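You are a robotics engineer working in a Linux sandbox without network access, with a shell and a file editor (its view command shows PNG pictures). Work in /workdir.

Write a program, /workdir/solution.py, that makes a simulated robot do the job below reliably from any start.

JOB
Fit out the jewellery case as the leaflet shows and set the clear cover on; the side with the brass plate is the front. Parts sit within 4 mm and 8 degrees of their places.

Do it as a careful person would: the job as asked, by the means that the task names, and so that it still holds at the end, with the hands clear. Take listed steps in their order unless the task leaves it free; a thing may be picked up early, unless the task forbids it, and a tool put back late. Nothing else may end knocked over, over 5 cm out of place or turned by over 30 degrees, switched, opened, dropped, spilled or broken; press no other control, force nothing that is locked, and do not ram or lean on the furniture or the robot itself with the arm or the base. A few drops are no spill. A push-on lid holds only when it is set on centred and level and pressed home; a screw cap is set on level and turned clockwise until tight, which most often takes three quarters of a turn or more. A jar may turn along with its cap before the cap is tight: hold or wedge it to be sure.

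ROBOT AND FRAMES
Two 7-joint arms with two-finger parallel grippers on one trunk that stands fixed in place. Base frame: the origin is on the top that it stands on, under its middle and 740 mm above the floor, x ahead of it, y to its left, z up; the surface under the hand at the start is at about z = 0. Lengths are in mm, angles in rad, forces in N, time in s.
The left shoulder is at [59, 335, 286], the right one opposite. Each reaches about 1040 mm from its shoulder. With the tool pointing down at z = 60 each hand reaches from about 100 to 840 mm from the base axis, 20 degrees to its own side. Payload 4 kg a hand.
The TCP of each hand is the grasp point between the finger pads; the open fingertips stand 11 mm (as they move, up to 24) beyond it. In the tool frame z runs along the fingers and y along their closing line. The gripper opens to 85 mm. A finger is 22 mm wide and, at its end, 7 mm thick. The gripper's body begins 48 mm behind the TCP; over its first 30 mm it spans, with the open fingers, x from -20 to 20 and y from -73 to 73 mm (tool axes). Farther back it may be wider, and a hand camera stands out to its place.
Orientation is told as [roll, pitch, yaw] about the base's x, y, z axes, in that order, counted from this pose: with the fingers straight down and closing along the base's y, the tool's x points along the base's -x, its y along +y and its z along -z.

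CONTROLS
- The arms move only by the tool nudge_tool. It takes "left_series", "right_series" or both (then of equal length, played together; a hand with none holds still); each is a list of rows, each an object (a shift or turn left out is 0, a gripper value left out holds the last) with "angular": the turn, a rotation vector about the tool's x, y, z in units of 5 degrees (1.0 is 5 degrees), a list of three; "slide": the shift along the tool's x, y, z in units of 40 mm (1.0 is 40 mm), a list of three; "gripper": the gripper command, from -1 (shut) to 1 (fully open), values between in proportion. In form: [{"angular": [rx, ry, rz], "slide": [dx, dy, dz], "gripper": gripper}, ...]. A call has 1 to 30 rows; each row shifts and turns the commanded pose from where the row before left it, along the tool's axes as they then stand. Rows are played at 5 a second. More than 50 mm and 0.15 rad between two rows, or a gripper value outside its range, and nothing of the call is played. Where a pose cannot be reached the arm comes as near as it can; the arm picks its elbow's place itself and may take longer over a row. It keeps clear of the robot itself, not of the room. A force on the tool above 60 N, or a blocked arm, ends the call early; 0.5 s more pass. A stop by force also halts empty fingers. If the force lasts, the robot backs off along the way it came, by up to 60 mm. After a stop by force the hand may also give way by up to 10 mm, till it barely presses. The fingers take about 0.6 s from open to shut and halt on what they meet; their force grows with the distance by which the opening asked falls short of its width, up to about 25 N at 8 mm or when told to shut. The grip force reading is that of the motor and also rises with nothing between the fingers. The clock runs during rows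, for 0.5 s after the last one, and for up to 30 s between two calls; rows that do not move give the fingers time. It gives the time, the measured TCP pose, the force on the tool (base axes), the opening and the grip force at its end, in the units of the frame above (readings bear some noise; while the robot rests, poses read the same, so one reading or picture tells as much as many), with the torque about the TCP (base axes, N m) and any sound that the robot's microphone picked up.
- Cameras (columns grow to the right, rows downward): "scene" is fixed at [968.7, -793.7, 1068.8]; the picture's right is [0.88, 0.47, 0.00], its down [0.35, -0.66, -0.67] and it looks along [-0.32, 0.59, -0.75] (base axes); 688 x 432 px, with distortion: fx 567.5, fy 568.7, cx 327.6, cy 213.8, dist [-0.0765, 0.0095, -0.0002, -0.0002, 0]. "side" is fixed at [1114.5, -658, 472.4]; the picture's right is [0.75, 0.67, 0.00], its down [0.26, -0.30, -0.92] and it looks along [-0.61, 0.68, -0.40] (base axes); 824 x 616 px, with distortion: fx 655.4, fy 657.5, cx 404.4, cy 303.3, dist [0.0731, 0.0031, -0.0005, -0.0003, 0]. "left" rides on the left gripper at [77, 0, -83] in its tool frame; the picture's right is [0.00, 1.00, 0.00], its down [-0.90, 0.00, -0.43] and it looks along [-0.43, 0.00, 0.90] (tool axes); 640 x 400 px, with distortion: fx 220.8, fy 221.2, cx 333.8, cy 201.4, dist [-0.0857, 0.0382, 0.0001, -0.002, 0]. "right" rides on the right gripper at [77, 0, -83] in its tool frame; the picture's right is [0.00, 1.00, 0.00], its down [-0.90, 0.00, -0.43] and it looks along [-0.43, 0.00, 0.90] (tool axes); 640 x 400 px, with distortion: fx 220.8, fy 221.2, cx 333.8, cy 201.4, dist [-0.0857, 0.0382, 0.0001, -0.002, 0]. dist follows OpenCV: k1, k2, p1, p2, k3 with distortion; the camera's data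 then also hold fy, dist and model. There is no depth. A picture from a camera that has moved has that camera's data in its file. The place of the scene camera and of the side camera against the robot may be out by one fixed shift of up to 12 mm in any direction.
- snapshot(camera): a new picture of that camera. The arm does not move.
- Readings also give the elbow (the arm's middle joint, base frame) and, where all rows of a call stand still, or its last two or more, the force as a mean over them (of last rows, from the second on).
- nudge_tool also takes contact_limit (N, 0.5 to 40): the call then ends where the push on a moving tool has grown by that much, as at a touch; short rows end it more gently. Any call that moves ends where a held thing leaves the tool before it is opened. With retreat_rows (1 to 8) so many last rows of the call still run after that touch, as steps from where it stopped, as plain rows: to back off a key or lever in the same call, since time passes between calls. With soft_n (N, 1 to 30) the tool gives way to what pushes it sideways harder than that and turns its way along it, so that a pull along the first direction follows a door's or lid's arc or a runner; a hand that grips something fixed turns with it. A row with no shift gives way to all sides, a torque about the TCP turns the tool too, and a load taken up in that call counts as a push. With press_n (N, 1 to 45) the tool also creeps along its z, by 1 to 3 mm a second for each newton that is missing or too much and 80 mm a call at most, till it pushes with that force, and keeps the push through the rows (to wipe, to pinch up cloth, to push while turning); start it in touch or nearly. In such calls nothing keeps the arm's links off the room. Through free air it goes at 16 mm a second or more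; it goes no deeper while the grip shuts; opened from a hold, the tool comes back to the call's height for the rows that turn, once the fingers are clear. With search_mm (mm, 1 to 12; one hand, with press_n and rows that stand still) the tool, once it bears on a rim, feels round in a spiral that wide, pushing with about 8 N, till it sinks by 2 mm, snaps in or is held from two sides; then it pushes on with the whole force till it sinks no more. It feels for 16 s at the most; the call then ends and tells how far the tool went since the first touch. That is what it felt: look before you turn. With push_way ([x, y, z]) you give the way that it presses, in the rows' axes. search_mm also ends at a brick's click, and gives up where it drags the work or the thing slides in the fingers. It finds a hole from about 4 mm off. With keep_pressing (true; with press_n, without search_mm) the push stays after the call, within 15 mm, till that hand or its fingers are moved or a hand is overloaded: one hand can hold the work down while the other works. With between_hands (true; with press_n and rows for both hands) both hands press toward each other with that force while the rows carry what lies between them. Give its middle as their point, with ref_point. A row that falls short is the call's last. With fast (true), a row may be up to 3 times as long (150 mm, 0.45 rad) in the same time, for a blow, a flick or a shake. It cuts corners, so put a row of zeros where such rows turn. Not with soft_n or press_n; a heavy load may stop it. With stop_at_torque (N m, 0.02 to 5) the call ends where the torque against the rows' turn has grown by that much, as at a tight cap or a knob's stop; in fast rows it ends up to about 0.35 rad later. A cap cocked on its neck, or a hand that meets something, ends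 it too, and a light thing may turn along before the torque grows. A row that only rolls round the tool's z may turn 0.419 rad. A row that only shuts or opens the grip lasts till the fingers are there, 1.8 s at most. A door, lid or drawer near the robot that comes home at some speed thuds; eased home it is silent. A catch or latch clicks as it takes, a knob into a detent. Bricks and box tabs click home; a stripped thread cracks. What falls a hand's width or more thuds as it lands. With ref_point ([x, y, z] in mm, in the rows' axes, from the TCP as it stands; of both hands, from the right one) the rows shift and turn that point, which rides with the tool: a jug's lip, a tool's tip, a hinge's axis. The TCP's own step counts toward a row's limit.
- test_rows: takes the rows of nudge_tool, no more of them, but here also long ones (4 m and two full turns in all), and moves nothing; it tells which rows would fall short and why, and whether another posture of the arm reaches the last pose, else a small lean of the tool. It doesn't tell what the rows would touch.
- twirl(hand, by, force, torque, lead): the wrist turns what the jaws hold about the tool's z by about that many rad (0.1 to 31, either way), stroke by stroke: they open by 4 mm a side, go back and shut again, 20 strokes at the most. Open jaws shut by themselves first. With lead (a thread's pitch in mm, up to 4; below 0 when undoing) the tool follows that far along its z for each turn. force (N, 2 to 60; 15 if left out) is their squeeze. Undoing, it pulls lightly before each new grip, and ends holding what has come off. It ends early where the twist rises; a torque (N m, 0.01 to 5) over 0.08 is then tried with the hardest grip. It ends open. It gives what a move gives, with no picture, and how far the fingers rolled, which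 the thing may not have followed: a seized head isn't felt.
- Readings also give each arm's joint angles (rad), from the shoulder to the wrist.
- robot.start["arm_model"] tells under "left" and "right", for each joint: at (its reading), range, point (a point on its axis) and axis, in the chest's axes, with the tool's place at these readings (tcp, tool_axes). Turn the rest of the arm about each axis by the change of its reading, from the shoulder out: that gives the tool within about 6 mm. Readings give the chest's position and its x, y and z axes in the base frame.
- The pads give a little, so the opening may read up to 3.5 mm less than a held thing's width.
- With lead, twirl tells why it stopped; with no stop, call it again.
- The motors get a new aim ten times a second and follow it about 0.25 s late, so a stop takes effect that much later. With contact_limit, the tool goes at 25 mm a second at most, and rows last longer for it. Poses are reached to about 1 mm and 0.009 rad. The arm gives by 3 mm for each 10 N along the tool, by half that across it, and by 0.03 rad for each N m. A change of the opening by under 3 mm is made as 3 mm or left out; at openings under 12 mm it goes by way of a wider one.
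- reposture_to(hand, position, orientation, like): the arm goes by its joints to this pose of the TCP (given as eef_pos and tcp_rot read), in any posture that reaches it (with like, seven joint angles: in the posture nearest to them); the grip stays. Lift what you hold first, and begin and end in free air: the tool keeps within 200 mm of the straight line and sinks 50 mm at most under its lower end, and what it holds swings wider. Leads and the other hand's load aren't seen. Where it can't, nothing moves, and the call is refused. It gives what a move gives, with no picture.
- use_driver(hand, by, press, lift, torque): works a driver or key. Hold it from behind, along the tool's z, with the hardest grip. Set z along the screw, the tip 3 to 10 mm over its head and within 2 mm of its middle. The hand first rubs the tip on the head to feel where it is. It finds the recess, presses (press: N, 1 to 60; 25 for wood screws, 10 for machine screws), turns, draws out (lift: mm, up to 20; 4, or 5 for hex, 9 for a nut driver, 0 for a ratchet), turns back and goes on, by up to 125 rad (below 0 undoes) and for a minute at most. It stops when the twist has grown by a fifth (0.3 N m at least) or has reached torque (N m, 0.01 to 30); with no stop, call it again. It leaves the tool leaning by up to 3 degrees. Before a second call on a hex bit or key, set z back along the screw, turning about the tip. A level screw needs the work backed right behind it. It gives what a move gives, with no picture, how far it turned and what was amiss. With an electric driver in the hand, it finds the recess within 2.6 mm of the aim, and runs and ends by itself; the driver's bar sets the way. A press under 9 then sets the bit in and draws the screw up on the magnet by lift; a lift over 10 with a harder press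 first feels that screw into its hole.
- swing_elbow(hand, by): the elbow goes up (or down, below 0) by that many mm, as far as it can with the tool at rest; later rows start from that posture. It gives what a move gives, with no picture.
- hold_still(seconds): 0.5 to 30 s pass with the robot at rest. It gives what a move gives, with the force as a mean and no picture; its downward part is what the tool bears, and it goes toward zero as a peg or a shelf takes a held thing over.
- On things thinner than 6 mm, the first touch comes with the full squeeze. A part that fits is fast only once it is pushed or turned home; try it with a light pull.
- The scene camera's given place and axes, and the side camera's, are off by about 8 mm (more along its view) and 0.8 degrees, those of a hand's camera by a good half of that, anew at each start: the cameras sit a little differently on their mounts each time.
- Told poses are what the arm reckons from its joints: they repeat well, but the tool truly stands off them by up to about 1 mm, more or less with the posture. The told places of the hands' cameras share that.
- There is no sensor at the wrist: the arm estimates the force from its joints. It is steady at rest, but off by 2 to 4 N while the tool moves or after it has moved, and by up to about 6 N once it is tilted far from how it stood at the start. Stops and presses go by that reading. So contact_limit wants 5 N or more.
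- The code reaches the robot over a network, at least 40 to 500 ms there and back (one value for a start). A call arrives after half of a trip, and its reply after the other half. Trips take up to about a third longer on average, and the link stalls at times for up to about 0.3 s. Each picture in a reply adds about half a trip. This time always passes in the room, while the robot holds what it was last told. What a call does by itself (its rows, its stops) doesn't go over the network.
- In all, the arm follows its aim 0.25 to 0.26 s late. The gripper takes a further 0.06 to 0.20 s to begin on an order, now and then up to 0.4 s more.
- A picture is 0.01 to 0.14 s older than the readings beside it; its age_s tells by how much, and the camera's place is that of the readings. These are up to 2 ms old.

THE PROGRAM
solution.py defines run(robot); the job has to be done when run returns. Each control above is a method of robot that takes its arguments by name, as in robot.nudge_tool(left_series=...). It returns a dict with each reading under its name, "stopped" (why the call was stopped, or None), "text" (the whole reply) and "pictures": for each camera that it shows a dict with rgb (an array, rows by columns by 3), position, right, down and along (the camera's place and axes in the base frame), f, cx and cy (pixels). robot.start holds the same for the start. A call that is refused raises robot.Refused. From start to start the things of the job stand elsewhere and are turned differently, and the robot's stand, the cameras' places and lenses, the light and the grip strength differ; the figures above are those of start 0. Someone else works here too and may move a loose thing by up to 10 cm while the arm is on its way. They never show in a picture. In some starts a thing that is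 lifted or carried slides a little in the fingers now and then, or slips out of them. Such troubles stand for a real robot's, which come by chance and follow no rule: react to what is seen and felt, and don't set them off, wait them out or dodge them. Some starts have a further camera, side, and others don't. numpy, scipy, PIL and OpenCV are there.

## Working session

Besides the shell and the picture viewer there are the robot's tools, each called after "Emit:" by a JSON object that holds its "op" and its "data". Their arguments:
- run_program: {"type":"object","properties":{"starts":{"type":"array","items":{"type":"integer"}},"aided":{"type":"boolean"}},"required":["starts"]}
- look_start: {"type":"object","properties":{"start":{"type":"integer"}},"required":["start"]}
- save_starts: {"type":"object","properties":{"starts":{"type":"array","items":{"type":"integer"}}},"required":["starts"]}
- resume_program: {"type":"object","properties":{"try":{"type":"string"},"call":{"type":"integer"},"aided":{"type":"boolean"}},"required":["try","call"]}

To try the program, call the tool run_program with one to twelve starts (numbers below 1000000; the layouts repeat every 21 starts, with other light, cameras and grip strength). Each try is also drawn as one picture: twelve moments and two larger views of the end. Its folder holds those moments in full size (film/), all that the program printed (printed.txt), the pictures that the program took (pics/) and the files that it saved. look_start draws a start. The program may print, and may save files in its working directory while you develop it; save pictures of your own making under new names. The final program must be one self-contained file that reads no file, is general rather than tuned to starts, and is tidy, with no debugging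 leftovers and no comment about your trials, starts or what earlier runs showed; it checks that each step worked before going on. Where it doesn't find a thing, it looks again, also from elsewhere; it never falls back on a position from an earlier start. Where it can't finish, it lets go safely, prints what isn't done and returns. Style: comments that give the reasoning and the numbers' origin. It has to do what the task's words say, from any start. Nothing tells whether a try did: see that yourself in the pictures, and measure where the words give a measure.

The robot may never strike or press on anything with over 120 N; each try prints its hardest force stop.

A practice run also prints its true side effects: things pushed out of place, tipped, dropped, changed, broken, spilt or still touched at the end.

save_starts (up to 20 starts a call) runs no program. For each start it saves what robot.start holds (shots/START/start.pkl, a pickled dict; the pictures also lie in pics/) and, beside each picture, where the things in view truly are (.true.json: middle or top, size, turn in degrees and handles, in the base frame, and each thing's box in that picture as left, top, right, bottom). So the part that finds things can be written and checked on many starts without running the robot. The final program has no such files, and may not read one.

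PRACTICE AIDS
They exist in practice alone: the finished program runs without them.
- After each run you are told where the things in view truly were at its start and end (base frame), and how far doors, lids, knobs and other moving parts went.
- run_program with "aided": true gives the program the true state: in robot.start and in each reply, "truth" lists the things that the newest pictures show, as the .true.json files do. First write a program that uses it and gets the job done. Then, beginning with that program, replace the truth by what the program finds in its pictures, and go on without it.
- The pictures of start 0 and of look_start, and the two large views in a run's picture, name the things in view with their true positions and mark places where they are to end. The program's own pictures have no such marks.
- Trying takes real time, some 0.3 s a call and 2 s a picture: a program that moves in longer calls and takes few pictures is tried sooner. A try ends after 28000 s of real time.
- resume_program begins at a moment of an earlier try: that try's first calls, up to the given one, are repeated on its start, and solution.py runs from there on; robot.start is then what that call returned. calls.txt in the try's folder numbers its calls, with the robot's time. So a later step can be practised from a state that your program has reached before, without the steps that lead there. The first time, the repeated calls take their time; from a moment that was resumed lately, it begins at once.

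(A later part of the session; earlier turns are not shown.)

```bash
cd /workdir; for r in 72 83; do echo "#### $r"; grep -A400 "DROP" runs/025_start$r/log.txt | grep -v -E "try |pic s|found (ring|watch|cover)|find case" | cut -c1-215 | head -60; done
```

```text
#### 72
98 254s DROP long divider 0.60 <533.3 307.8 94.3|180.0 -0.1 35.9>
98 254s TROUBLE dropped on purpose: long divider
128 459s found long divider <483.1 324.1 6.1|-78.5 0.4 2.0> ERR(-1 0 4|0 tilt 78/90)
128 459s found short divider <593.7 479.2 18.0|-0.0 -0.0 0.0> ERR(-0 -1 0|0 tilt 0/0)
128 459s found short divider <593.8 379.3 18.0|0.0 -0.0 0.3> ERR(-1 -1 0|0 tilt 0/0)
128 459s found short divider <593.7 429.6 18.0|0.0 -0.0 0.2> ERR(-0 -0 0|0 tilt 0/0)
128 459s ==== 0 long divider
137 490s inspect long divider <483.0 323.6 2.0|-90.0 0.0 2.1> 0.71 was <483.1 324.1 6.1|-78.5 0.4 2.0> ERR(-1 -0 0|0 tilt 90/90)
143 500s STOP stopped in row 12 (left hand): the force on the tool changed by as much as was asked <495.9 324.1 28.1|-179.9 0.0 2.0> 36.30 [-0.5 -2.1 -0.5] [332.1 295.9 604.9]
143 500s   scoop left 13.00 24.00 36.00 short by 3.37 [-0.5 -2.1 -0.5]
149 508s STOP stopped in row 11 (left hand): the force on the tool changed by as much as was asked <514.9 324.1 27.8|180.0 0.1 2.1> 36.30 [0.  0.2 0.4] [341.1 295.8 598. ]
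149 508s   scoop left 31.78 24.00 36.00 short by 3.07 [0.  0.2 0.4]
155 520s STOP stopped in row 11 (left hand): the force on the tool changed by as much as was asked <532.9 325.9 27.8|180.0 0.0 2.2> 36.30 [ 0.6 -1.3  0.7] [348.  297.9 591. ]
155 520s   scoop left 50.56 24.00 36.00 short by 3.07 [ 0.6 -1.3  0.7]
161 531s STOP stopped in row 12 (left hand): the force on the tool changed by as much as was asked <551.7 326.3 28.0|-179.9 0.0 2.2> 36.30 [ 0.1 -1.2 -1.1] [356.7 297.8 582. ]
161 531s   scoop left 69.33 24.00 36.00 short by 3.27 [ 0.1 -1.2 -1.1]
167 542s STOP stopped in row 10 (left hand): the force on the tool changed by as much as was asked <570.4 327.0 27.7|179.9 0.2 2.0> 36.30 [-0.6 -0.5  0.3] [366.1 299.9 573.1]
167 542s   scoop left 88.11 24.00 36.00 short by 2.97 [-0.6 -0.5  0.3]
168 544s   drag long divider [50.   1.8  0. ] 0.0 <523.4 325.6 28.3|180.0 0.0 2.1>
173 555s STOP stopped in row 13 (left hand): the force on the tool changed by as much as was asked <523.5 325.5 27.0|-179.8 -0.1 2.0> 0.00 [-0.2 -1.   0. ] [345.1 300.8 594. ]
175 562s not there <-0.8 -0.4 3.0|-0.2 -0.2 0.0> <572.0 327.7 73.8|179.9 0.2 2.1> [-0.2 -0.3 -1.7] [ 0.1  0.7  0.2  1.6 -0.2  0.8  0.1]
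176 563s TROUBLE there was no room to grip the long divider
207 677s found long divider <517.6 324.5 8.0|-90.0 0.0 2.3> ERR(-0 0 6|0 tilt 90/90)
207 677s found short divider <594.4 379.3 18.0|-0.0 -0.0 -0.0> ERR(-1 -1 0|-0 tilt 0/0)
207 677s found short divider <593.9 479.7 18.0|-0.0 0.0 -0.2> ERR(-0 -0 0|-0 tilt 0/0)
207 677s found short divider <594.2 430.7 17.9|4.4 0.6 0.2> ERR(0 1 -0|0 tilt 4/0)
207 677s ==== 0 long divider
216 715s inspect long divider <517.4 323.8 2.0|-90.0 0.0 2.0> 0.77 was <517.6 324.5 8.0|-90.0 0.0 2.3> ERR(-1 -0 0|-0 tilt 90/90)
222 724s STOP stopped in row 10 (left hand): the force on the tool changed by as much as was asked <529.9 324.2 27.9|-179.8 -0.3 2.3> 36.70 [ 1.3 -2.   0.2] [346.9 321.9 594.1]
222 724s   scoop left 13.00 24.00 36.00 short by 3.17 [ 1.3 -2.   0.2]
228 734s STOP stopped in row 9 (left hand): the force on the tool changed by as much as was asked <505.2 323.0 28.1|179.9 0.1 1.9> 36.70 [-1.9 -0.5  0.1] [337.  322.8 603.2]
228 734s   scoop left -13.00 24.00 36.00 short by 3.36 [-1.9 -0.5  0.1]
234 743s STOP stopped in row 11 (left hand): the force on the tool changed by as much as was asked <548.9 324.5 27.8|-179.7 -0.1 2.4> 36.70 [-0.3 -2.1 -0.5] [355.  321.1 585.1]
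234 743s   scoop left 31.78 24.00 36.00 short by 3.07 [-0.3 -2.1 -0.5]
240 753s STOP stopped in row 10 (left hand): the force on the tool changed by as much as was asked <486.3 322.1 28.1|180.0 0.2 1.9> 36.70 [ 0.8 -1.9  0.7] [329.  324.  608.9]
240 753s   scoop left -31.78 24.00 36.00 short by 3.36 [ 0.8 -1.9  0.7]
246 762s STOP stopped in row 10 (left hand): the force on the tool changed by as much as was asked <567.5 324.4 27.6|-179.7 0.1 1.9> 36.30 [-1.5 -2.1 -0.4] [363.9 321.9 577. ]
246 762s   scoop left 50.56 24.00 36.00 short by 2.87 [-1.5 -2.1 -0.4]
252 771s STOP stopped in row 11 (left hand): the force on the tool changed by as much as was asked <587.2 326.3 27.9|179.9 -0.1 1.9> 36.70 [-0.4 -1.5  0.3] [373.  325.9 568. ]
252 771s   scoop left 69.33 24.00 36.00 short by 3.18 [-0.4 -1.5  0.3]
258 781s STOP stopped in row 12 (left hand): the force on the tool changed by as much as was asked <605.2 326.5 27.6|-179.8 0.1 2.1> 36.70 [-1.8 -1.5 -0.6] [381.1 324.  557. ]
258 781s   scoop left 88.11 24.00 36.00 short by 2.88 [-1.8 -1.5 -0.6]
259 783s   drag long divider [34.1 36.6  0. ] inf None
259 783s TROUBLE there was no room to grip the long divider
289 872s found long divider <517.6 324.6 8.0|-90.0 -0.0 2.1> ERR(-0 1 6|0 tilt 90/90)
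289 872s found short divider <593.4 429.3 18.0|-0.0 -0.0 -0.1> ERR(-1 -1 0|-0 tilt 0/0)
289 872s found short divider <593.8 480.0 18.0|0.0 0.0 -0.2> ERR(-0 -0 -0|-0 tilt 0/0)
289 872s found short divider <594.1 377.7 19.9|-8.2 0.4 -0.1> ERR(-1 -2 2|-0 tilt 8/0)
289 872s ==== 0 long divider
298 906s inspect long divider <517.7 323.4 2.6|-91.4 0.3 2.1> 0.82 was <517.6 324.6 8.0|-90.0 -0.0 2.1> ERR(-0 -1 1|0 tilt 91/90)
304 917s STOP stopped in row 12 (left hand): the force on the tool changed by as much as was asked <531.0 323.9 28.0|179.9 0.3 2.1> 36.10 [-0.6 -2.  -0.4] [349.  342.1 591.8]
304 917s   scoop left 13.00 24.09 36.09 short by 3.07 [-0.6 -2.  -0.4]
310 925s STOP stopped in row 11 (left hand): the force on the tool changed by as much as was asked <505.0 323.3 28.1|-179.9 0.3 2.1> 36.10 [ 0.2 -0.2 -0.7] [337.  339.9 602.1]
310 925s   scoop left -13.00 24.09 36.09 short by 3.03 [ 0.2 -0.2 -0.7]
316 934s STOP stopped in row 11 (left hand): the force on the tool changed by as much as was asked <550.5 324.9 27.8|-179.9 0.3 2.1> 36.30 [-0.7 -1.5  0.4] [356.9 340.1 584. ]
316 934s   scoop left 31.78 24.09 36.09 short by 2.97 [-0.7 -1.5  0.4]
322 943s STOP stopped in row 11 (left hand): the force on the tool changed by as much as was asked <486.1 322.7 27.9|-179.9 0.3 2.1> 36.30 [ 0.  -0.1 -0.8] [329.1 337.8 609.1]
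322 943s   scoop left -31.78 24.09 36.09 short by 2.73 [ 0.  -0.1 -0.8]
328 951s STOP stopped in row 11 (left hand): the force on the tool changed by as much as was asked <568.4 324.7 27.8|-179.9 0.3 1.6> 36.30 [-0.9 -0.9  0.1] [365.1 339.8 574.9]
328 951s   scoop left 50.56 24.09 36.09 short by 3.07 [-0.9 -0.9  0.1]
#### 83
134 370s DROP short divider 0.67 <488.3 70.2 101.5|179.9 -0.1 3.0>
134 370s TROUBLE dropped on purpose: short divider
136 377s not there <-0.5 1.9 -1.9|0.3 -0.1 -0.2> <414.2 459.6 321.8|-179.7 0.1 0.7> [ 0.   1.5 -0.6] [-0.1  0.2  0.3  1.6 -0.   1.3  0.4]
165 517s found short divider <493.6 230.2 18.0|-0.0 -0.0 0.1> ERR(-0 0 -0|0 tilt 0/0)
165 517s found short divider <493.7 178.4 17.5|-7.0 0.2 -0.0> ERR(-0 -2 -1|-0 tilt 7/0)
165 517s found short divider <508.4 83.6 50.0|-180.0 0.0 3.0> ERR(1 -0 -0|-0 tilt 180/0)
165 517s ==== 1 short divider
165 517s   plan 10.26 
165 517s   plan 10.31 
175 552s inspect short divider <495.5 229.5 18.0|0.0 0.0 -0.1> 0.96 was <493.6 230.2 18.0|-0.0 -0.0 0.1> ERR(2 -0 -0|-0 tilt 0/0)
175 552s   plan 10.26 
179 559s gripped short divider 4.00 17.7 <475.5 229.6 41.4|179.8 0.2 -0.3> [-0.9  0.9 -0.3]
180 562s   in hand 1.00 moved <-0.1 0.3 0.0|0.0 0.0 0.0> ERR(1 -0 -0|-0 tilt 0/0)
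184 573s   case 0.64 <-0.0 -1.4 -0.2|-0.0 0.0 -0.0> ERR(1 -1 -0|-0 tilt 0/0)
184 573s   refit <-0.0 -0.2 0.0|-0.0 0.0 -0.0> <20.0 -0.1 23.3|-180.0 0.2 -0.0>
184 573s   miss <-1.2 -0.6 12.2|-0.1 0.0 -0.3> ERR(1 -0 -0|0 tilt 0/0)
186 578s   case 0.64 <0.4 -0.4 0.3|0.0 -0.0 -0.0> ERR(2 -0 0|-0 tilt 0/0)
186 578s   refit <0.0 0.3 0.0|-0.0 0.0 0.0> <20.0 -0.6 23.3|-180.0 0.2 -0.0>
186 578s   miss <-1.1 -0.8 -0.4|-0.1 0.0 0.2> ERR(2 -0 -0|-0 tilt 0/0)
187 589s STOP stopped in row 24 (left hand): the force on the tool changed by as much as was asked <494.6 -11.0 58.2|-179.9 0.5 4.7> 4.00 [-2.1 -1.1  1.4] [307.  139.  567.9]
187 589s   inserted, short by 10.40 0.00 [0 1] [-2.1 -1.1  1.4] 4.00
188 595s STOP stopped in row 5 (left hand): it sank and bears again, or is held from two sides <493.6 -11.2 47.5|-179.8 0.5 4.7> 4.00 [-2.3  0.2  1.6] [311.1 136.  562.9]
189 597s   searched, short by 1.90 0.00 [-1.7  0.3  0.5]
202 621s   case 0.80 <-0.1 -0.2 0.0|-0.2 0.1 0.0> ERR(1 -0 0|-0 tilt 0/0)
202 621s   check 0.85 0.90 <-0.1 -0.2 -0.0|-0.0 -0.0 0.1> ERR(2 -1 0|-0 tilt 0/0)
202 621s ==== 2 short divider
202 621s   plan 10.36 
212 640s inspect short divider <508.0 83.4 50.0|-180.0 0.0 2.9> 0.94 was <508.4 83.6 50.0|-180.0 0.0 3.0> ERR(1 -1 0|-0 tilt 180/0)
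212 641s   drag short divider [-2.6 49.9  0. ] 0.0 <507.0 83.6 86.3|180.0 0.0 47.9>
220 669s STOP stopped in row 13 (right hand): the force on the tool changed by as much as was asked <505.8 84.2 86.2|-179.9 -0.1 48.1> 0.00 [ 2.3 -0.5  2.6] [ 393.  -190.1  502.1]
222 676s TROUBLE there was no room to grip the short divider
250 771s found short divider <494.5 178.2 17.6|-7.3 0.1 -0.1> ERR(0 -2 -0|-0 tilt 7/0)
250 771s found short divider <499.4 138.7 7.3|125.9 -0.3 -0.1> ERR(1 -0 -1|-0 tilt 126/120)
250 771s ==== 2 short divider
250 771s   plan 10.34 
259 809s inspect short divider <495.6 179.5 18.0|0.0 0.0 -0.1> 0.98 was <494.5 178.2 17.6|-7.3 0.1 -0.1> ERR(2 -0 0|-0 tilt 0/0)
259 810s   plan 10.33 
263 817s gripped short divider 4.00 17.4 <475.1 179.8 41.0|180.0 0.0 0.2> [-0.8  1.2  0.2]
264 819s   in hand 1.00 moved <-0.2 -0.0 -0.0|0.0 0.0 -0.0> ERR(1 -0 0|0 tilt 0/0)
268 828s   case 0.89 <0.4 -2.0 -0.1|-0.0 -0.0 -0.1> ERR(1 -0 -0|-0 tilt 0/0)
268 828s   refit <0.0 0.1 0.0|-0.0 0.0 -0.0> <20.3 -0.1 23.0|-180.0 -0.0 0.0>
268 828s   miss <-1.9 0.6 12.1|-0.1 -0.0 0.3> ERR(1 0 0|-0 tilt 0/0)
270 831s   case 0.90 <-0.2 0.1 0.2|0.0 0.0 -0.0> ERR(1 -1 0|-0 tilt 0/0)
270 831s   refit <0.0 -0.1 0.0|-0.0 0.0 -0.0> <20.3 0.1 23.0|-180.0 -0.0 0.0>
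270 831s   miss <0.2 0.2 -0.2|-0.1 -0.0 0.3> ERR(1 -0 -0|-0 tilt 0/0)
271 842s STOP stopped in row 30 (left hand): the force on the tool changed by as much as was asked <497.6 -61.5 47.1|-179.6 0.0 4.6> 4.00 [ 1.1  0.4 -0.6] [313.  111.  541.2]
271 842s   inserted, short by -0.33 0.00 [0 1] [ 1.1  0.4 -0.6] 4.00
284 863s   case 0.85 <0.1 -0.0 -0.2|-0.0 0.0 0.0> ERR(1 -0 -0|-0 tilt 0/0)
284 863s   check 0.90 0.97 <-0.1 0.5 -0.0|-0.0 -0.0 0.1> ERR(1 0 0|-0 tilt 0/0)
284 863s ==== 3 short divider
293 878s inspect short divider <499.6 138.9 8.0|120.7 0.1 -0.1> 0.89 was <499.4 138.7 7.3|125.9 -0.3 -0.1> ERR(2 -0 -0|-0 tilt 121/120)
298 890s STOP stopped in row 9 (left hand): the force on the tool changed by as much as was asked <512.1 138.9 29.2|179.8 0.3 -0.1> 34.40 [-1.3  1.9  2.2] [338.  228.1 585. ]
298 890s   scoop left 13.00 22.68 34.68 short by 4.29 [-1.3  1.9  2.2]
304 902s STOP stopped in row 11 (left hand): the force on the tool changed by as much as was asked <486.5 138.7 28.9|-179.9 0.2 -0.1> 34.40 [-1.8  0.2  2. ] [326.  223.1 594.1]
304 902s   scoop left -13.00 22.68 34.68 short by 3.95 [-1.8  0.2  2. ]
310 915s STOP stopped in row 10 (left hand): the force on the tool changed by as much as was asked <532.7 138.6 29.0|180.0 0.0 -0.2> 34.40 [-0.4  0.5  0.5] [346. 227. 576.]
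310 915s   scoop left 32.80 22.68 34.68 short by 4.12 [-0.4  0.5  0.5]
316 928s STOP stopped in row 11 (left hand): the force on the tool changed by as much as was asked <466.3 138.4 29.2|-179.9 0.2 0.2> 34.40 [-1.4  1.1  2. ] [316.1 220.1 601.2]
316 928s   scoop left -32.80 22.68 34.68 short by 4.21 [-1.4  1.1  2. ]
322 940s STOP stopped in row 10 (left hand): the force on the tool changed by as much as was asked <552.3 138.2 29.0|179.8 0.0 -0.1> 34.40 [-1.4  1.6  1.3] [355.  227.  567.3]
```

```bash
cd /workdir; grep -A900 "DROP" runs/025_start83/log.txt | grep -v -E "try |found (ring|watch|cover)|find case|STOP|scoop left" | cut -c1-200 | sed -n '62,130p'; grep -n "pic s" runs/025_start72/log.txt | head -8
```

```text
284 863s   case 0.85 <0.1 -0.0 -0.2|-0.0 0.0 0.0> ERR(1 -0 -0|-0 tilt 0/0)
284 863s   check 0.90 0.97 <-0.1 0.5 -0.0|-0.0 -0.0 0.1> ERR(1 0 0|-0 tilt 0/0)
284 863s     pic s032 view 63
284 863s     pic s033 view 64
284 863s     pic s034 view 65
284 863s ==== 3 short divider
293 878s inspect short divider <499.6 138.9 8.0|120.7 0.1 -0.1> 0.89 was <499.4 138.7 7.3|125.9 -0.3 -0.1> ERR(2 -0 -0|-0 tilt 121/120)
293 878s     pic s035 view 66
293 878s     pic s036 view 67
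293 878s     pic s037 view 68
329 955s   drag short divider [35.4 35.3  0. ] 0.1 <512.8 145.2 39.7|180.0 0.0 -45.1>
336 973s not there <-0.4 -1.4 2.7|0.3 0.0 -0.6> <547.5 179.7 80.9|180.0 -0.4 -44.6> [-1.   1.9 -1. ] [ 0.1  0.7 -0.2  1.6  0.2  0.8  0.3]
337 975s TROUBLE there was no room to grip the short divider
367 1074s found short divider <517.5 156.3 6.7|123.8 -0.2 2.6> ERR(1 -1 -1|-0 tilt 124/118)
367 1074s ==== 3 short divider
376 1108s inspect short divider <517.6 156.6 7.6|118.3 0.1 2.7> 0.89 was <517.5 156.3 6.7|123.8 -0.2 2.6> ERR(2 -0 -0|-0 tilt 118/118)
376 1108s     pic s038 view 77
376 1108s     pic s039 view 78
376 1109s     pic s040 view 79
412 1190s   drag short divider [49.9  2.4  0. ] 0.1 <544.1 158.0 37.6|180.0 0.0 -42.3>
419 1208s not there <0.0 -0.7 2.7|-0.2 0.4 -0.0> <592.8 160.0 81.1|179.8 -0.2 -42.2> [-0.5  1.8 -1.4] [ 0.1  0.9 -0.4  1.4  0.3  1.   0.2]
420 1210s TROUBLE there was no room to grip the short divider
428 1225s not there <-0.1 -0.1 2.4|0.1 -0.3 -0.0> <589.9 -99.9 307.6|-179.9 0.3 0.0> [ 1.8 -2.3  0.9] [ 0.1  0.8 -0.8  0.9  0.5  1.7 -0.7]
453 1305s found short divider <518.0 156.6 8.4|120.9 0.3 2.7> ERR(1 -0 0|-0 tilt 121/118)
453 1305s ==== 3 short divider
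462 1350s inspect short divider <518.1 156.5 8.0|117.9 0.1 2.7> 0.83 was <518.0 156.6 8.4|120.9 0.3 2.7> ERR(1 -0 0|-0 tilt 118/118)
462 1350s     pic s041 view 88
462 1350s     pic s042 view 89
462 1350s     pic s043 view 90
498 1423s   drag short divider [33.6 37.   0. ] 0.1 <530.9 163.7 39.4|180.0 0.0 -42.3>
505 1449s not there <-4.2 -3.5 4.2|0.3 -0.7 -0.0> <564.1 198.8 79.3|-179.9 -0.0 -42.4> [ 1.1  2.  -0.8] [-0.   0.8 -0.5  1.5  0.4  0.9  0.1]
506 1450s TROUBLE there was no room to grip the short divider
536 1546s found short divider <539.1 164.8 8.0|90.0 0.0 7.0> ERR(1 -1 2|0 tilt 90/109)
536 1546s ==== 3 short divider
545 1583s inspect short divider <539.6 165.2 6.2|109.7 0.3 7.0> 0.88 was <539.1 164.8 8.0|90.0 0.0 7.0> ERR(2 -1 0|0 tilt 110/109)
545 1583s     pic s044 view 99
545 1583s     pic s045 view 100
545 1583s     pic s046 view 101
582 1647s   drag short divider [30.8 39.4  0. ] 0.0 <551.9 173.8 36.2|180.0 0.0 -38.0>
589 1665s not there <-4.5 -3.6 4.0|0.4 -0.5 -0.1> <581.7 212.2 78.4|-179.9 -0.2 -38.1> [-1.7  0.6 -2.7] [-0.1  0.9 -0.6  1.5  0.6  1.   0. ]
590 1666s TROUBLE there was no room to grip the short divider
620 1790s found short divider <555.9 175.0 5.8|113.9 0.3 9.5> ERR(1 -1 -0|-0 tilt 114/106)
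620 1790s ==== 3 short divider
629 1846s inspect short divider <556.8 175.3 6.1|106.5 0.7 9.6> 0.89 was <555.9 175.0 5.8|113.9 0.3 9.5> ERR(2 -1 0|-0 tilt 107/106)
629 1846s     pic s047 view 110
629 1846s     pic s048 view 111
629 1846s     pic s049 view 112
665 1937s   drag short divider [-8.4 49.3  0. ] 0.0 <556.2 179.5 35.2|180.0 0.0 -35.4>
672 1956s not there <-4.8 -4.2 3.7|0.1 -0.4 -0.2> <548.1 228.9 76.0|180.0 0.0 -35.5> [-0.5  0.7 -0.6] [-0.2  0.8 -0.7  1.6  0.6  0.9 -0.1]
673 1957s TROUBLE there was no room to grip the short divider
704 2057s found short divider <556.6 173.7 7.5|116.3 0.4 11.6> ERR(2 -0 1|-0 tilt 116/107)
704 2057s ==== 3 short divider
713 2111s inspect short divider <556.7 173.6 5.5|107.2 0.1 11.6> 0.88 was <556.6 173.7 7.5|116.3 0.4 11.6> ERR(2 -0 -0|-0 tilt 107/107)
713 2111s     pic s050 view 121
713 2111s     pic s051 view 122
713 2111s     pic s052 view 123
749 2195s   drag short divider [-10.  49.   0.] 0.0 <556.0 177.8 34.7|180.0 0.0 -33.4>
756 2214s not there <-3.4 -2.6 4.2|0.2 -0.5 -0.0> <545.1 226.3 75.7|179.9 0.3 -33.4> [-1.6  3.1 -1.1] [-0.2  0.9 -0.7  1.6  0.7  0.9 -0.2]
757 2215s TROUBLE there was no room to grip the short divider
787 2353s found short divider <556.1 173.3 8.0|-90.0 0.0 11.5> ERR(1 -1 2|-1 tilt 90/107)
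787 2353s ==== 3 short divider
796 2386s inspect short divider <556.7 173.5 5.5|-73.0 0.1 11.6> 0.85 was <556.1 173.3 8.0|-90.0 0.0 11.5> ERR(2 -0 -1|-0 tilt 73/107)
796 2386s     pic s053 view 132
796 2386s     pic s054 view 133
796 2386s     pic s055 view 134
833 2452s   drag short divider [49. 10.  0.] 0.0 <583.2 179.5 34.4|180.0 0.0 -33.4>
840 2468s not there <-0.4 -0.7 3.0|0.0 0.0 -0.0> <632.6 189.9 79.5|180.0 -0.1 -33.1> [-1.   1.  -0.7] [-0.1  1.  -0.8  1.2  0.7  1.2 -0.1]
841 2469s TROUBLE there was no room to grip the short divider
872 2571s found short divider <555.8 170.2 5.4|112.4 -0.6 13.2> ERR(1 -1 0|0 tilt 112/104)
54:88 235s     pic s001 view 18
55:88 235s     pic s002 view 19
56:88 235s     pic s003 view 20
60:93 244s     pic s004 view 21
120:137 490s     pic s005 view 30
121:137 490s     pic s006 view 31
122:137 490s     pic s007 view 32
194:216 715s     pic s008 view 41
```

```bash
cd /workdir; python3 - <<'E'
import cv2,numpy as np
f=['runs/025_start72/s005.jpg','runs/025_start72/s007.jpg','runs/025_start83/s035.jpg','runs/025_start83/s037.jpg']
I=[cv2.resize(cv2.imread(x),None,fx=.7,fy=.7,interpolation=cv2.INTER_AREA) for x in f]
cv2.imwrite('v/a61.jpg',np.vstack([np.hstack(I[:2]),np.hstack(I[2:])]))
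E
```

```text
(no output)
```

View /workdir/v/a61.jpg

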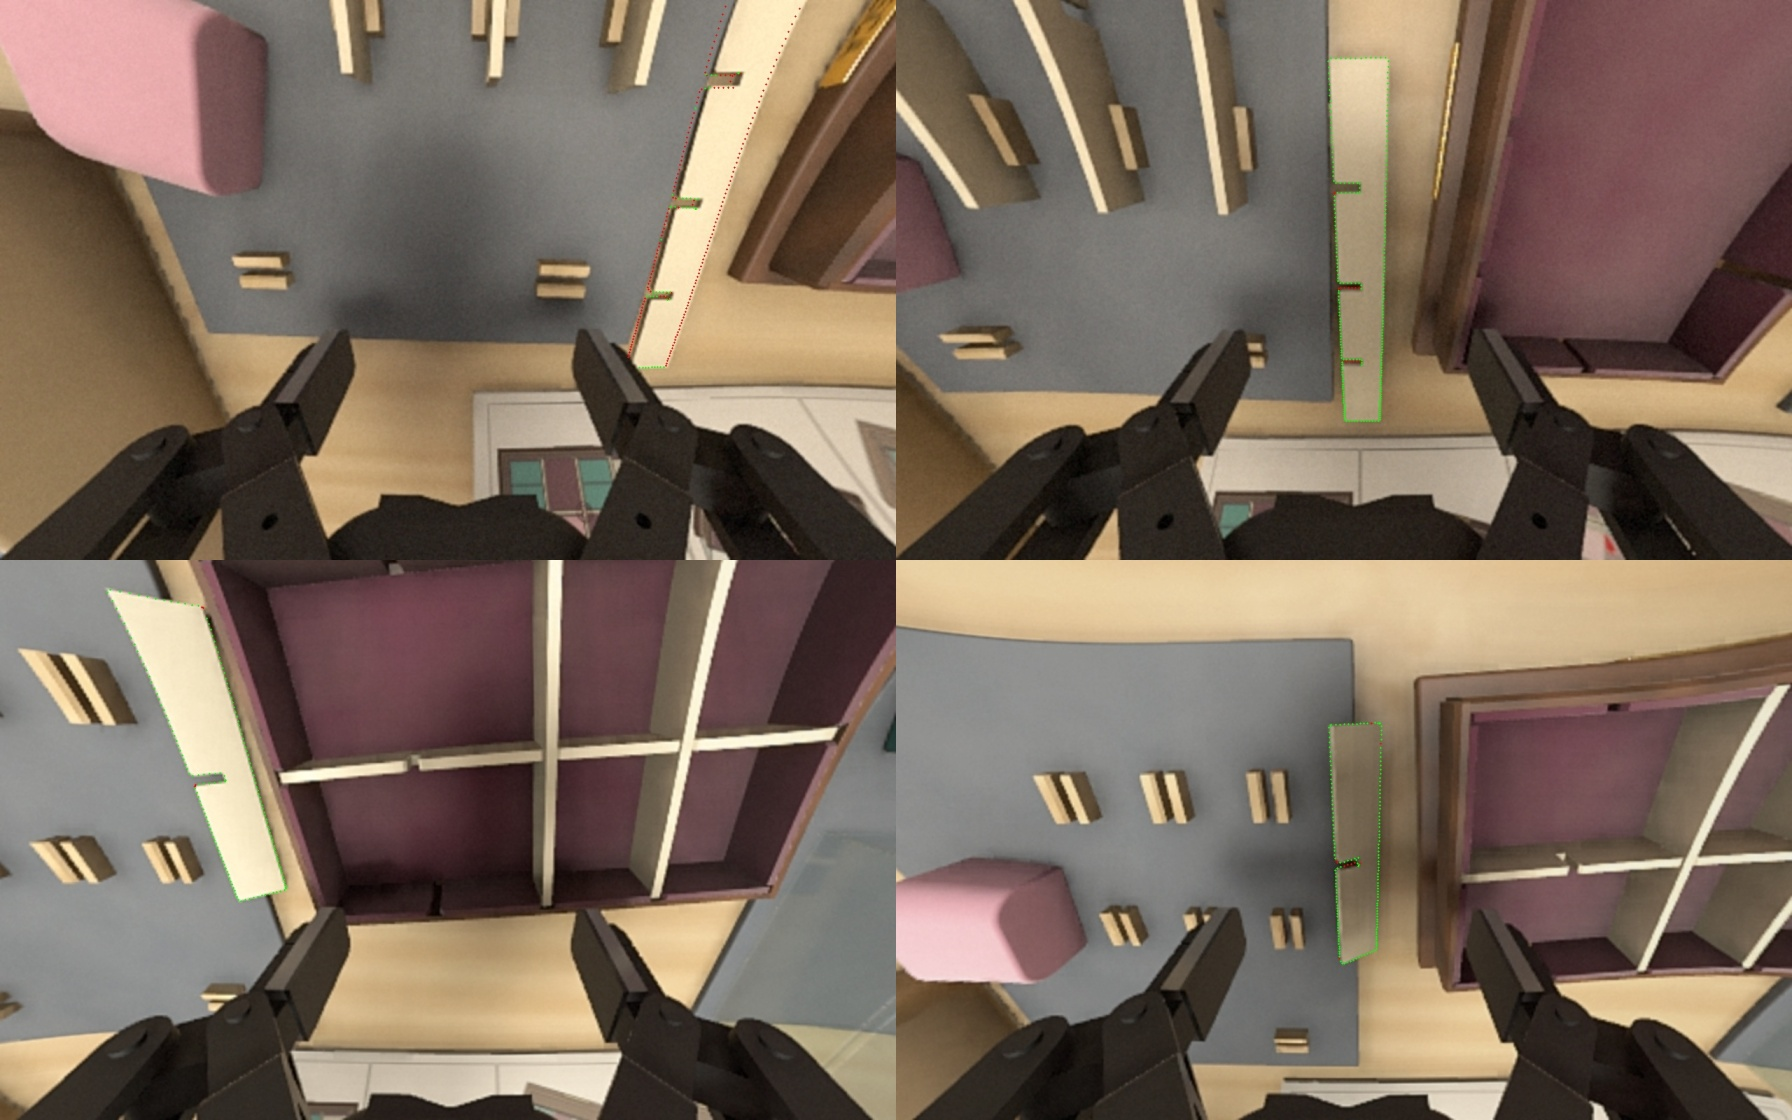

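```bash
cd /workdir; for r in 63 64; do echo "#### $r"; grep -A900 "DROP ring cone" runs/025_start$r/log.txt | grep -v -E "try (ring roll|watch|cover)|found (ring roll|watch|cover)|find case|STOP" | cut -c1-200 | head -48; done
```

```text
#### 63
587 1545s DROP ring cone 0.40 <547.0 -146.4 123.5|180.0 0.1 -2.0>
587 1545s TROUBLE dropped on purpose: ring cone
615 1605s     try ring cone True 0.45 <543.4 -210.9 6.0|-0.0 0.0 179.9> 0.49
615 1607s     try ring cone True 0.25 <675.8 -425.7 12.2|6.0 20.6 -176.7> 0.35
615 1607s     try ring cone True 0.14 <706.5 -298.6 0.0|-0.0 0.0 -5.5> 0.16
615 1607s     try ring cone True 0.13 <701.6 490.9 17.4|-0.7 4.0 81.3> 0.15
615 1607s     try ring cone True 0.19 <705.0 -375.0 12.2|-16.0 -2.2 97.8> 0.12
615 1607s     try ring cone True 0.13 <337.8 -268.0 29.9|6.4 -6.3 -91.5> 0.15
615 1611s found ring cone <542.4 -196.0 34.3|122.5 -0.0 -3.8> ERR(0 0 -1|0 tilt 123/122)
615 1611s ==== 8 ring cone
626 1641s inspect ring cone <542.6 -196.5 35.1|121.3 0.4 -3.4> 0.70 was <542.4 -196.0 34.3|122.5 -0.0 -3.8> ERR(0 -0 0|1 tilt 121/122)
626 1644s   again <542.6 -196.5 35.1|121.3 0.4 -3.4> 0.70 ERR(0 -0 0|1 tilt 121/122)
626 1644s     pic s095 view 138
626 1644s     pic s096 view 139
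626 1644s     pic s097 view 140
633 1656s spots [[ 540. -332.] [374. 270.] [ 558. -300.] [388. 236.] [ 522. -300.] [532. 344.] [ 564. -358.] [ 512. -354.] [394. 182.]]
633 1657s   drag ring cone [49.9 -2.9  0. ] 0.0 <549.3 -214.9 85.1|180.0 0.0 -3.4>
639 1678s not there <-1.6 -1.9 1.5|-0.0 0.1 -0.1> <598.2 -217.9 125.8|179.7 0.0 -3.3> [ 2.5 -0.4 -2.9] [ 0.4  0.7  0.3  1.4 -0.2  1.  -0.1]
640 1679s TROUBLE there was no room to grip the ring cone
657 1717s elbow 123.63 <428.2 158.9 320.0|179.9 -0.1 0.2> [-1.9 -0.8 -1.4  1.5 -0.8  1.8  0.4]
670 1765s     try ring cone True 0.38 <575.8 -213.2 6.0|-0.0 -0.0 -126.2> 0.38
670 1765s     try ring cone True 0.30 <681.6 -527.0 -10.8|-4.3 -8.2 86.6> 0.24
670 1765s     try ring cone True 0.17 <708.5 -378.8 -0.0|0.0 -0.0 -9.1> 0.19
670 1765s     try ring cone True 0.20 <706.2 -450.4 17.4|3.0 -4.9 78.8> 0.11
670 1765s     try ring cone True 0.12 <337.6 -177.8 31.2|-1.7 4.5 178.5> 0.14
670 1765s     try ring cone True 0.11 <700.6 -296.6 15.6|0.6 3.8 95.2> 0.08
670 1777s     try ring cone False 0.37 <280.0 -171.7 15.7|-59.2 -0.5 90.4> 0.77
670 1777s     try ring cone False 0.38 <584.8 -202.3 30.2|177.6 -66.5 -123.6> 0.73
670 1777s     try ring cone False 0.46 <288.6 34.5 26.8|58.8 17.7 -100.8> 0.67
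670 1777s     try ring cone False 0.48 <268.9 117.7 22.3|-157.9 90.0 -158.8> 0.57
670 1785s found ring cone <584.8 -202.3 30.2|177.6 -66.5 -123.6> ERR(0 0 1|1 tilt 113/113)
670 1785s ==== 8 ring cone
681 1842s inspect ring cone <584.3 -202.7 29.4|179.6 -67.1 -124.9> 0.68 was <584.8 -202.3 30.2|177.6 -66.5 -123.6> ERR(-0 -0 0|0 tilt 113/113)
681 1846s   again <584.3 -202.7 29.4|179.6 -67.1 -124.9> 0.68 ERR(-0 -0 0|0 tilt 113/113)
681 1846s     pic s098 view 151
681 1846s     pic s099 view 152
681 1846s     pic s100 view 153
688 1867s spots [[ 542. -316.] [376. 270.] [ 522. -346.] [ 528. -282.] [ 558. -352.] [388. 236.] [ 568. -292.] [526. 344.] [394. 182.]]
688 1867s   drag ring cone [  8.8 -49.2   0. ] 0.0 <571.2 -228.9 54.2|180.0 0.0 10.1>
694 1890s not there <-1.1 5.0 4.1|-0.7 0.1 0.2> <579.9 -277.1 75.4|-179.8 -0.1 10.1> [ 1.   0.2 -3.2] [ 0.3  0.8  0.3  1.6 -0.3  0.9  0.3]
695 1892s TROUBLE there was no room to grip the ring cone
723 1958s     try ring cone True 0.45 <579.9 -226.2 6.0|0.0 0.0 144.7> 0.29
723 1958s     try ring cone True 0.26 <674.7 -463.7 15.1|4.8 21.6 -178.4> 0.29
723 1958s     try ring cone True 0.16 <708.6 -338.5 0.0|0.0 0.0 -11.0> 0.16
723 1958s     try ring cone True 0.19 <701.5 -419.7 -12.4|-13.5 2.0 171.8> 0.12
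723 1958s     try ring cone True 0.13 <317.7 -309.8 -0.0|-0.0 -0.0 100.2> 0.10
723 1958s     try ring cone True 0.13 <525.6 369.0 6.0|0.0 -0.0 89.7> 0.05
723 1974s     try ring cone False 0.51 <583.9 -202.1 29.0|178.8 -66.4 -124.4> 0.79
#### 64
691 1732s DROP ring cone 0.48 <543.8 71.3 123.4|179.7 -0.1 -6.8>
691 1732s TROUBLE dropped on purpose: ring cone
722 1812s     try ring cone True 0.30 <352.3 50.1 0.0|0.0 0.0 1.2> 0.57
722 1812s     try ring cone True 0.13 <350.3 128.4 0.0|-0.0 -0.0 -1.7> 0.56
722 1812s     try ring cone True 0.19 <351.0 94.1 0.0|0.0 0.0 -178.2> 0.46
722 1812s     try ring cone True 0.34 <457.9 84.2 13.7|1.3 -7.6 178.4> 0.36
722 1812s     try ring cone True 0.11 <668.5 361.4 6.0|-0.0 0.0 -90.0> 0.13
722 1812s     try ring cone True 0.14 <670.9 184.4 26.5|5.9 5.2 167.8> 0.09
722 1821s     try ring cone False 0.62 <345.0 42.3 -0.0|0.0 0.0 91.3> 0.67
722 1821s     try ring cone False 0.54 <363.5 42.2 33.8|122.0 0.5 -86.9> 0.65
722 1821s     try ring cone False 0.47 <378.4 323.5 37.7|69.0 20.8 -95.4> 0.61
722 1821s     try ring cone False 0.52 <353.4 334.1 33.4|-117.6 2.0 92.5> 0.51
722 1825s ==== 8 ring cone
722 1825s TROUBLE no ring cone is to be seen
752 1912s     try ring cone True 0.19 <357.1 44.2 5.5|-16.1 -7.4 12.6> 0.32
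752 1912s     try ring cone True 0.14 <364.4 142.6 -0.0|0.0 0.0 40.1> 0.30
752 1912s     try ring cone True 0.28 <461.4 64.1 -0.0|0.0 -0.0 -91.9> 0.22
752 1912s     try ring cone True 0.16 <651.2 -491.5 -6.6|11.3 -19.3 -0.3> 0.11
752 1912s     try ring cone True 0.13 <565.6 185.8 38.0|0.0 0.0 166.3> 0.10
752 1912s     try ring cone True 0.18 <669.7 172.1 21.2|-3.3 -5.9 -16.6> 0.00
752 1925s     try ring cone False 0.46 <441.0 80.0 25.4|-177.5 67.9 178.6> 0.66
752 1925s     try ring cone False 0.54 <358.9 249.4 42.8|158.5 -2.5 9.3> 0.51
752 1925s     try ring cone False 0.51 <358.7 249.3 42.5|159.3 -2.3 9.1> 0.51
752 1925s     try ring cone False 0.49 <335.4 157.8 66.1|-110.9 -20.8 179.2> 0.25
752 1931s found ring cone <441.0 80.0 25.4|-177.5 67.9 178.6> ERR(1 -1 3|3 tilt 112/113)
752 1931s ==== 8 ring cone
761 1957s inspect ring cone <440.2 79.8 23.9|-178.9 66.3 177.2> 0.61 was <441.0 80.0 25.4|-177.5 67.9 178.6> ERR(-1 -1 0|1 tilt 114/113)
761 1961s   again <440.2 79.8 23.9|-178.9 66.3 177.2> 0.61 ERR(-1 -1 0|1 tilt 114/113)
761 1961s     pic s100 view 173
761 1961s     pic s101 view 174
761 1961s     pic s102 view 175
768 1971s spots [[478. 466.] [ 626. -146.] [ 626. -110.] [626. -74.] [626. -38.] [506. 532.] [492. 432.] [490. 500.] [610.  -6.] [646.  -8.] [496. 382.] [446. 482.]]
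768 1971s   drag ring cone [-33.6  37.1   0. ] 0.0 <449.9 89.8 68.5|180.0 0.0 42.2>
777 1988s TROUBLE there was no room to grip the ring cone
805 2053s     try ring cone True 0.27 <352.4 54.5 -0.0|-0.0 0.0 -3.6> 0.46
805 2053s     try ring cone True 0.32 <457.8 104.1 -6.0|11.4 -18.9 -86.9> 0.43
805 2053s     try ring cone True 0.14 <384.6 93.1 19.9|-1.0 -9.9 168.8> 0.13
805 2053s     try ring cone True 0.13 <667.7 360.7 6.0|0.0 0.0 89.7> 0.10
805 2053s     try ring cone True 0.11 <510.3 15.6 -10.6|31.2 1.0 -0.2> 0.09
805 2053s     try ring cone True 0.13 <671.6 158.0 -4.9|5.4 5.2 77.8> 0.03
805 2069s     try ring cone False 0.60 <356.8 41.9 32.5|52.1 3.7 96.9> 0.50
805 2069s     try ring cone False 0.54 <359.6 233.9 26.2|105.7 -21.1 -89.0> 0.49
805 2069s     try ring cone False 0.54 <359.6 233.8 26.3|105.5 -21.3 -88.8> 0.48
805 2069s     try ring cone False 0.47 <356.8 41.9 31.7|51.9 3.3 96.5> 0.50
805 2073s ==== 8 ring cone
805 2073s TROUBLE no ring cone is to be seen
834 2159s     try ring cone True 0.29 <355.2 49.2 4.9|0.3 -2.0 1.1> 0.58
834 2159s     try ring cone True 0.37 <456.2 99.4 12.5|0.3 -7.2 171.2> 0.38
```

```bash
cd /workdir; for r in 64 69; do echo "#### $r"; grep -A900 "DROP long" runs/025_start$r/log.txt | sed '/==== 1 /q' | grep -v -E "try |found (ring|watch|cover|short)|find case|STOP|  case " | cut -c1-200 | head -64; done
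```

```text
#### 64
99 248s DROP long divider 0.47 <542.8 311.1 95.1|-179.9 0.0 42.3>
99 248s TROUBLE dropped on purpose: long divider
129 442s found long divider <511.6 322.3 8.7|105.4 -1.7 23.7> ERR(-0 -1 2|-0 tilt 105/94)
129 442s ==== 0 long divider
138 475s inspect long divider <511.9 322.0 6.7|93.0 -1.9 23.7> 0.68 was <511.6 322.3 8.7|105.4 -1.7 23.7> ERR(-0 -1 -0|-0 tilt 93/94)
138 479s   again <511.9 322.0 6.7|93.0 -1.9 23.7> 0.68 ERR(-0 -1 -0|-0 tilt 93/94)
138 479s     pic s005 view 30
138 479s     pic s006 view 31
138 479s     pic s007 view 32
143 489s   scoop left 13.00 24.18 36.18 short by -0.58 [-0.4 -0.2  2.9]
144 491s gripped long divider 0.00 19.9 <524.1 328.7 33.1|-179.7 -1.9 23.9> [-1.   1.9  8.5]
144 491s TROUBLE the fingers did not close on the long divider
147 497s not there <-2.2 -1.8 4.4|-0.7 0.1 -0.0> <521.4 329.4 315.5|179.7 -2.0 23.8> [ 0.7  1.1 -0.3] [ 0.   0.3  0.1  1.4 -0.   1.4 -0.4]
178 623s found long divider <514.4 318.2 8.0|90.0 -0.0 23.4> ERR(-1 0 2|0 tilt 90/94)
178 623s ==== 0 long divider
187 664s inspect long divider <514.5 317.8 6.6|94.2 -1.8 23.3> 0.67 was <514.4 318.2 8.0|90.0 -0.0 23.4> ERR(-1 -0 1|0 tilt 94/94)
187 666s   again <514.5 317.8 6.6|94.2 -1.8 23.3> 0.67 ERR(-1 -0 1|0 tilt 94/94)
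187 666s     pic s008 view 41
187 666s     pic s009 view 42
187 666s     pic s010 view 43
193 679s   scoop left 13.00 24.23 36.23 short by 0.21 [ 1.3 -0.1  2.4]
194 683s gripped long divider 0.00 13.8 <527.0 324.3 32.4|179.9 -2.1 23.3> [-0.5  2.4  8.1]
194 683s TROUBLE the fingers did not close on the long divider
197 692s not there <1.0 1.7 4.4|0.1 -0.2 -0.0> <528.4 323.2 315.6|180.0 -1.9 23.3> [-0.7  1.2  0.5] [-0.   0.4 -0.   1.4  0.   1.4 -0.4]
227 779s found long divider <518.7 311.9 8.0|90.0 -0.0 26.2> ERR(-0 -0 2|0 tilt 90/94)
227 779s ==== 0 long divider
236 813s inspect long divider <518.7 311.6 6.3|92.9 -1.7 25.8> 0.83 was <518.7 311.9 8.0|90.0 -0.0 26.2> ERR(-0 -0 0|-0 tilt 93/94)
236 813s     pic s011 view 52
236 813s     pic s012 view 53
236 813s     pic s013 view 54
242 825s   scoop left 13.00 24.17 36.17 short by -0.28 [-0.5 -0.2  1.6]
243 828s gripped long divider 0.00 13.8 <531.0 317.9 32.2|-179.9 -2.0 25.9> [-1.4  1.1  8. ]
243 828s TROUBLE the fingers did not close on the long divider
246 836s not there <-1.2 -1.3 3.8|-0.1 0.1 0.1> <529.6 318.4 316.2|180.0 -2.1 25.9> [-0.6  0.1 -0.7] [-0.1  0.4 -0.2  1.4  0.1  1.4 -0.5]
249 843s not there <1.3 1.8 1.0|0.0 -0.1 -0.0> <421.6 -168.5 318.7|180.0 0.1 0.0> [-1.2 -0.3  2.6] [-0.1  0.3 -0.7  1.6  0.2  1.4 -0.6]
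276 930s found long divider <520.8 307.7 8.0|104.9 -1.5 23.7> ERR(-0 -0 2|-0 tilt 105/94)
276 930s ==== 0 long divider
285 960s inspect long divider <520.9 307.3 6.0|92.5 -1.6 23.7> 0.83 was <520.8 307.7 8.0|104.9 -1.5 23.7> ERR(-0 -1 -0|-0 tilt 92/94)
285 960s     pic s014 view 63
285 960s     pic s015 view 64
285 960s     pic s016 view 65
290 969s   scoop left 13.00 24.15 36.15 short by -0.51 [-0.7  2.   1.8]
291 971s gripped long divider 24.10 24.1 <532.4 312.9 28.0|-179.9 -1.5 23.7> [-0.5  2.   1. ]
292 972s     pic s017 view 66
292 972s   hand over left <500.0 160.0 219.3|180.0 60.0 120.0> <540.5 90.9 314.3|-150.0 1.2 27.9>
302 995s   passing [0.66 0.66 0.82 0.66 0.83] <-1.0 0.6 -1.1|5.1 -0.2 0.2> ERR(-1 -1 2|-0 tilt 94/92)
302 995s     pic s018 view 67
302 995s     pic s019 view 68
306 1004s gripped long divider 4.40 20.8 <540.5 90.2 314.5|-149.8 3.2 24.0> [-1.2 -2.   1. ]
309 1009s   in hand 0.76 moved <0.0 -0.1 -0.0|0.0 -0.0 0.0> ERR(-1 -0 2|-0 tilt 94/94)
309 1009s     pic s020 view 69
309 1009s   hand over right <500.0 160.0 319.7|180.0 -30.0 75.0> <520.8 237.4 211.0|-180.0 60.2 75.0>
323 1037s   passing [0.89] <0.0 -0.1 -0.0|-0.0 -0.0 -0.2> ERR(-0 -1 1|-1 tilt 60/60)
323 1037s     pic s021 view 70
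323 1037s     pic s022 view 71
327 1045s gripped long divider 4.10 20.7 <522.4 238.3 211.4|179.5 59.8 74.4> [2.  0.7 0.2]
330 1050s   in hand 0.95 moved <0.1 -0.1 -0.0|-0.0 0.0 -0.0> ERR(-1 -1 1|0 tilt 60/60)
330 1050s     pic s023 view 72
337 1069s   refit <0.0 -0.7 0.0|0.0 0.0 0.0> <-25.8 0.8 16.3|180.0 0.0 0.0>
337 1069s     pic s024 view 73
337 1069s   miss <0.4 -0.9 12.1|0.2 -0.2 0.1> ERR(-2 -1 0|-0 tilt 0/0)
339 1072s   refit <-0.0 -0.8 0.0|-0.0 0.0 0.0> <-25.8 0.9 16.3|180.0 0.0 0.0>
339 1072s     pic s025 view 74
339 1072s   miss <-1.0 -0.4 -0.4|0.2 -0.0 0.2> ERR(-2 -0 -0|0 tilt 0/0)
#### 69
95 287s DROP long divider 0.59 <477.0 42.2 95.3|179.9 -0.1 88.4>
95 287s TROUBLE dropped on purpose: long divider
124 410s found long divider <461.4 56.4 43.6|3.2 13.7 88.5> ERR(-1 1 -3|-0 tilt 14/17)
124 410s ==== 0 long divider
124 410s   plan 12.78 
136 459s inspect long divider <463.0 56.5 47.3|1.1 16.8 88.8> 0.86 was <461.4 56.4 43.6|3.2 13.7 88.5> ERR(1 2 0|-0 tilt 17/17)
136 459s     pic s005 view 28
136 459s     pic s006 view 29
136 459s     pic s007 view 30
136 459s   plan 13.42 
145 484s gripped long divider 4.00 27.4 <464.2 86.0 55.3|-179.8 16.7 88.7> [ 0.7 -0.6  0.3]
146 486s   in hand 1.00 moved <-0.9 0.6 -0.0|0.0 -0.0 0.0> ERR(-0 -0 1|-0 tilt 17/17)
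146 486s     pic s008 view 31
152 506s   refit <-0.0 -1.8 0.0|-0.0 0.0 -0.0> <-26.9 1.2 16.1|-180.0 -0.0 -0.0>
152 506s     pic s009 view 32
152 506s   miss <-2.4 -1.6 11.2|0.2 -0.1 0.0> ERR(0 2 -0|0 tilt 0/0)
154 509s   refit <0.0 -1.8 0.0|-0.0 0.0 -0.0> <-26.9 1.2 16.1|-180.0 -0.0 -0.0>
154 509s     pic s010 view 33
154 509s   miss <0.5 -1.6 0.8|0.2 -0.1 0.0> ERR(-0 2 1|0 tilt 0/0)
156 525s   inserted, short by 15.48 0.00 [0 1] [0.1 0.2 1.5] 4.00
158 530s     pic s011 view 34
159 531s TROUBLE the long divider did not go in
200 667s found long divider <461.3 55.6 44.5|3.3 14.2 88.4> ERR(-1 -0 -3|-1 tilt 15/17)
200 667s ==== 0 long divider
200 667s   plan 12.88 
212 719s inspect long divider <463.2 56.8 47.4|1.2 16.7 88.6> 0.86 was <461.3 55.6 44.5|3.3 14.2 88.4> ERR(1 1 0|-0 tilt 17/17)
212 719s     pic s012 view 43
212 719s     pic s013 view 44
212 719s     pic s014 view 45
212 719s   plan 13.43 
221 744s gripped long divider 4.00 27.1 <464.9 86.3 55.4|179.6 16.9 88.5> [ 0.2  1.  -0.8]
222 746s   in hand 0.99 moved <-0.8 0.5 0.0|0.0 -0.0 0.0> ERR(1 -0 1|1 tilt 17/17)
222 746s     pic s015 view 46
228 765s   refit <0.0 -1.8 0.0|0.0 0.0 -0.0> <-26.8 1.3 16.3|-180.0 0.2 -0.0>
228 765s     pic s016 view 47
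228 765s   miss <-1.0 -0.1 11.8|0.0 -0.0 -0.3> ERR(-1 1 0|0 tilt 0/0)
230 770s   refit <0.0 -1.8 0.0|0.0 0.0 0.0> <-26.8 1.3 16.3|-180.0 0.2 -0.0>
230 770s     pic s017 view 48
230 770s   miss <0.2 -1.3 0.4|-0.1 -0.1 -0.2> ERR(0 2 1|0 tilt 0/0)
232 787s   inserted, short by 15.52 0.00 [1 0] [-0.3  2.1  0.2] 4.00
234 792s     pic s018 view 49
235 793s TROUBLE the long divider did not go in
275 895s found long divider <462.7 58.8 43.2|3.6 13.8 88.1> ERR(-1 2 -4|0 tilt 14/16)
275 895s ==== 0 long divider
275 895s   plan 12.88 
287 931s inspect long divider <464.7 58.2 47.3|1.0 16.5 88.4> 0.88 was <462.7 58.8 43.2|3.6 13.8 88.1> ERR(1 1 0|0 tilt 17/16)
287 931s     pic s019 view 58
287 931s     pic s020 view 59
287 931s     pic s021 view 60
287 931s   plan 13.40 
296 954s gripped long divider 4.00 28.0 <465.4 87.2 55.6|180.0 16.6 88.4> [ 1.  -1.7 -0.9]
297 956s   in hand 0.97 moved <-1.4 0.4 0.0|0.0 -0.0 -0.0> ERR(0 -0 1|0 tilt 17/16)
297 956s     pic s022 view 61
303 975s   refit <-0.0 -1.5 0.0|-0.0 0.0 -0.0> <-26.8 1.1 16.3|-180.0 0.1 0.0>
303 975s     pic s023 view 62
303 975s   miss <-1.3 -0.8 11.6|0.1 -0.1 -0.2> ERR(0 1 1|0 tilt 0/0)
305 978s   refit <-0.0 -1.6 0.0|-0.0 0.0 -0.0> <-26.8 1.2 16.3|-180.0 0.1 0.0>
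305 978s     pic s024 view 63
305 978s   miss <-0.3 -1.7 0.8|0.1 -0.1 -0.3> ERR(-0 2 0|0 tilt 0/0)
307 993s   inserted, short by -0.22 0.00 [-1 0] [ 0.5  0.6 -0.2] 4.00
320 1012s   check 0.92 0.97 <0.8 -0.1 -0.0|0.0 0.0 0.0> ERR(0 -1 1|0 tilt 0/0)
320 1012s     pic s025 view 64
320 1012s     pic s026 view 65
320 1012s     pic s027 view 66
```

```bash
cd /workdir; python3 - <<'E'
import cv2,numpy as np
f=['runs/025_start69/s009.jpg','runs/025_start69/s010.jpg','runs/025_start64/s024.jpg']
I=[cv2.imread(x)[0:700,400:940] for x in f]
cv2.imwrite('v/a62.jpg',np.hstack(I))
E
grep -h "refit" runs/024_*/log.txt | awk '{print $5}' | sort -n | uniq -c | tr '\n' ';'
```

```text
      1 -1.6;      2 -1.5;      1 -1.4;      3 -1.0;      3 -0.8;      5 -0.6;      3 -0.5;      2 -0.4;      3 -0.3;      9 -0.2;      5 -0.1;      3 -0.0;      6 0.0;      7 0.1;      5 0.2;      4 0.3;      2 0.4;      1 0.6;      1 0.8;      1 0.9;      1 1.1;
```

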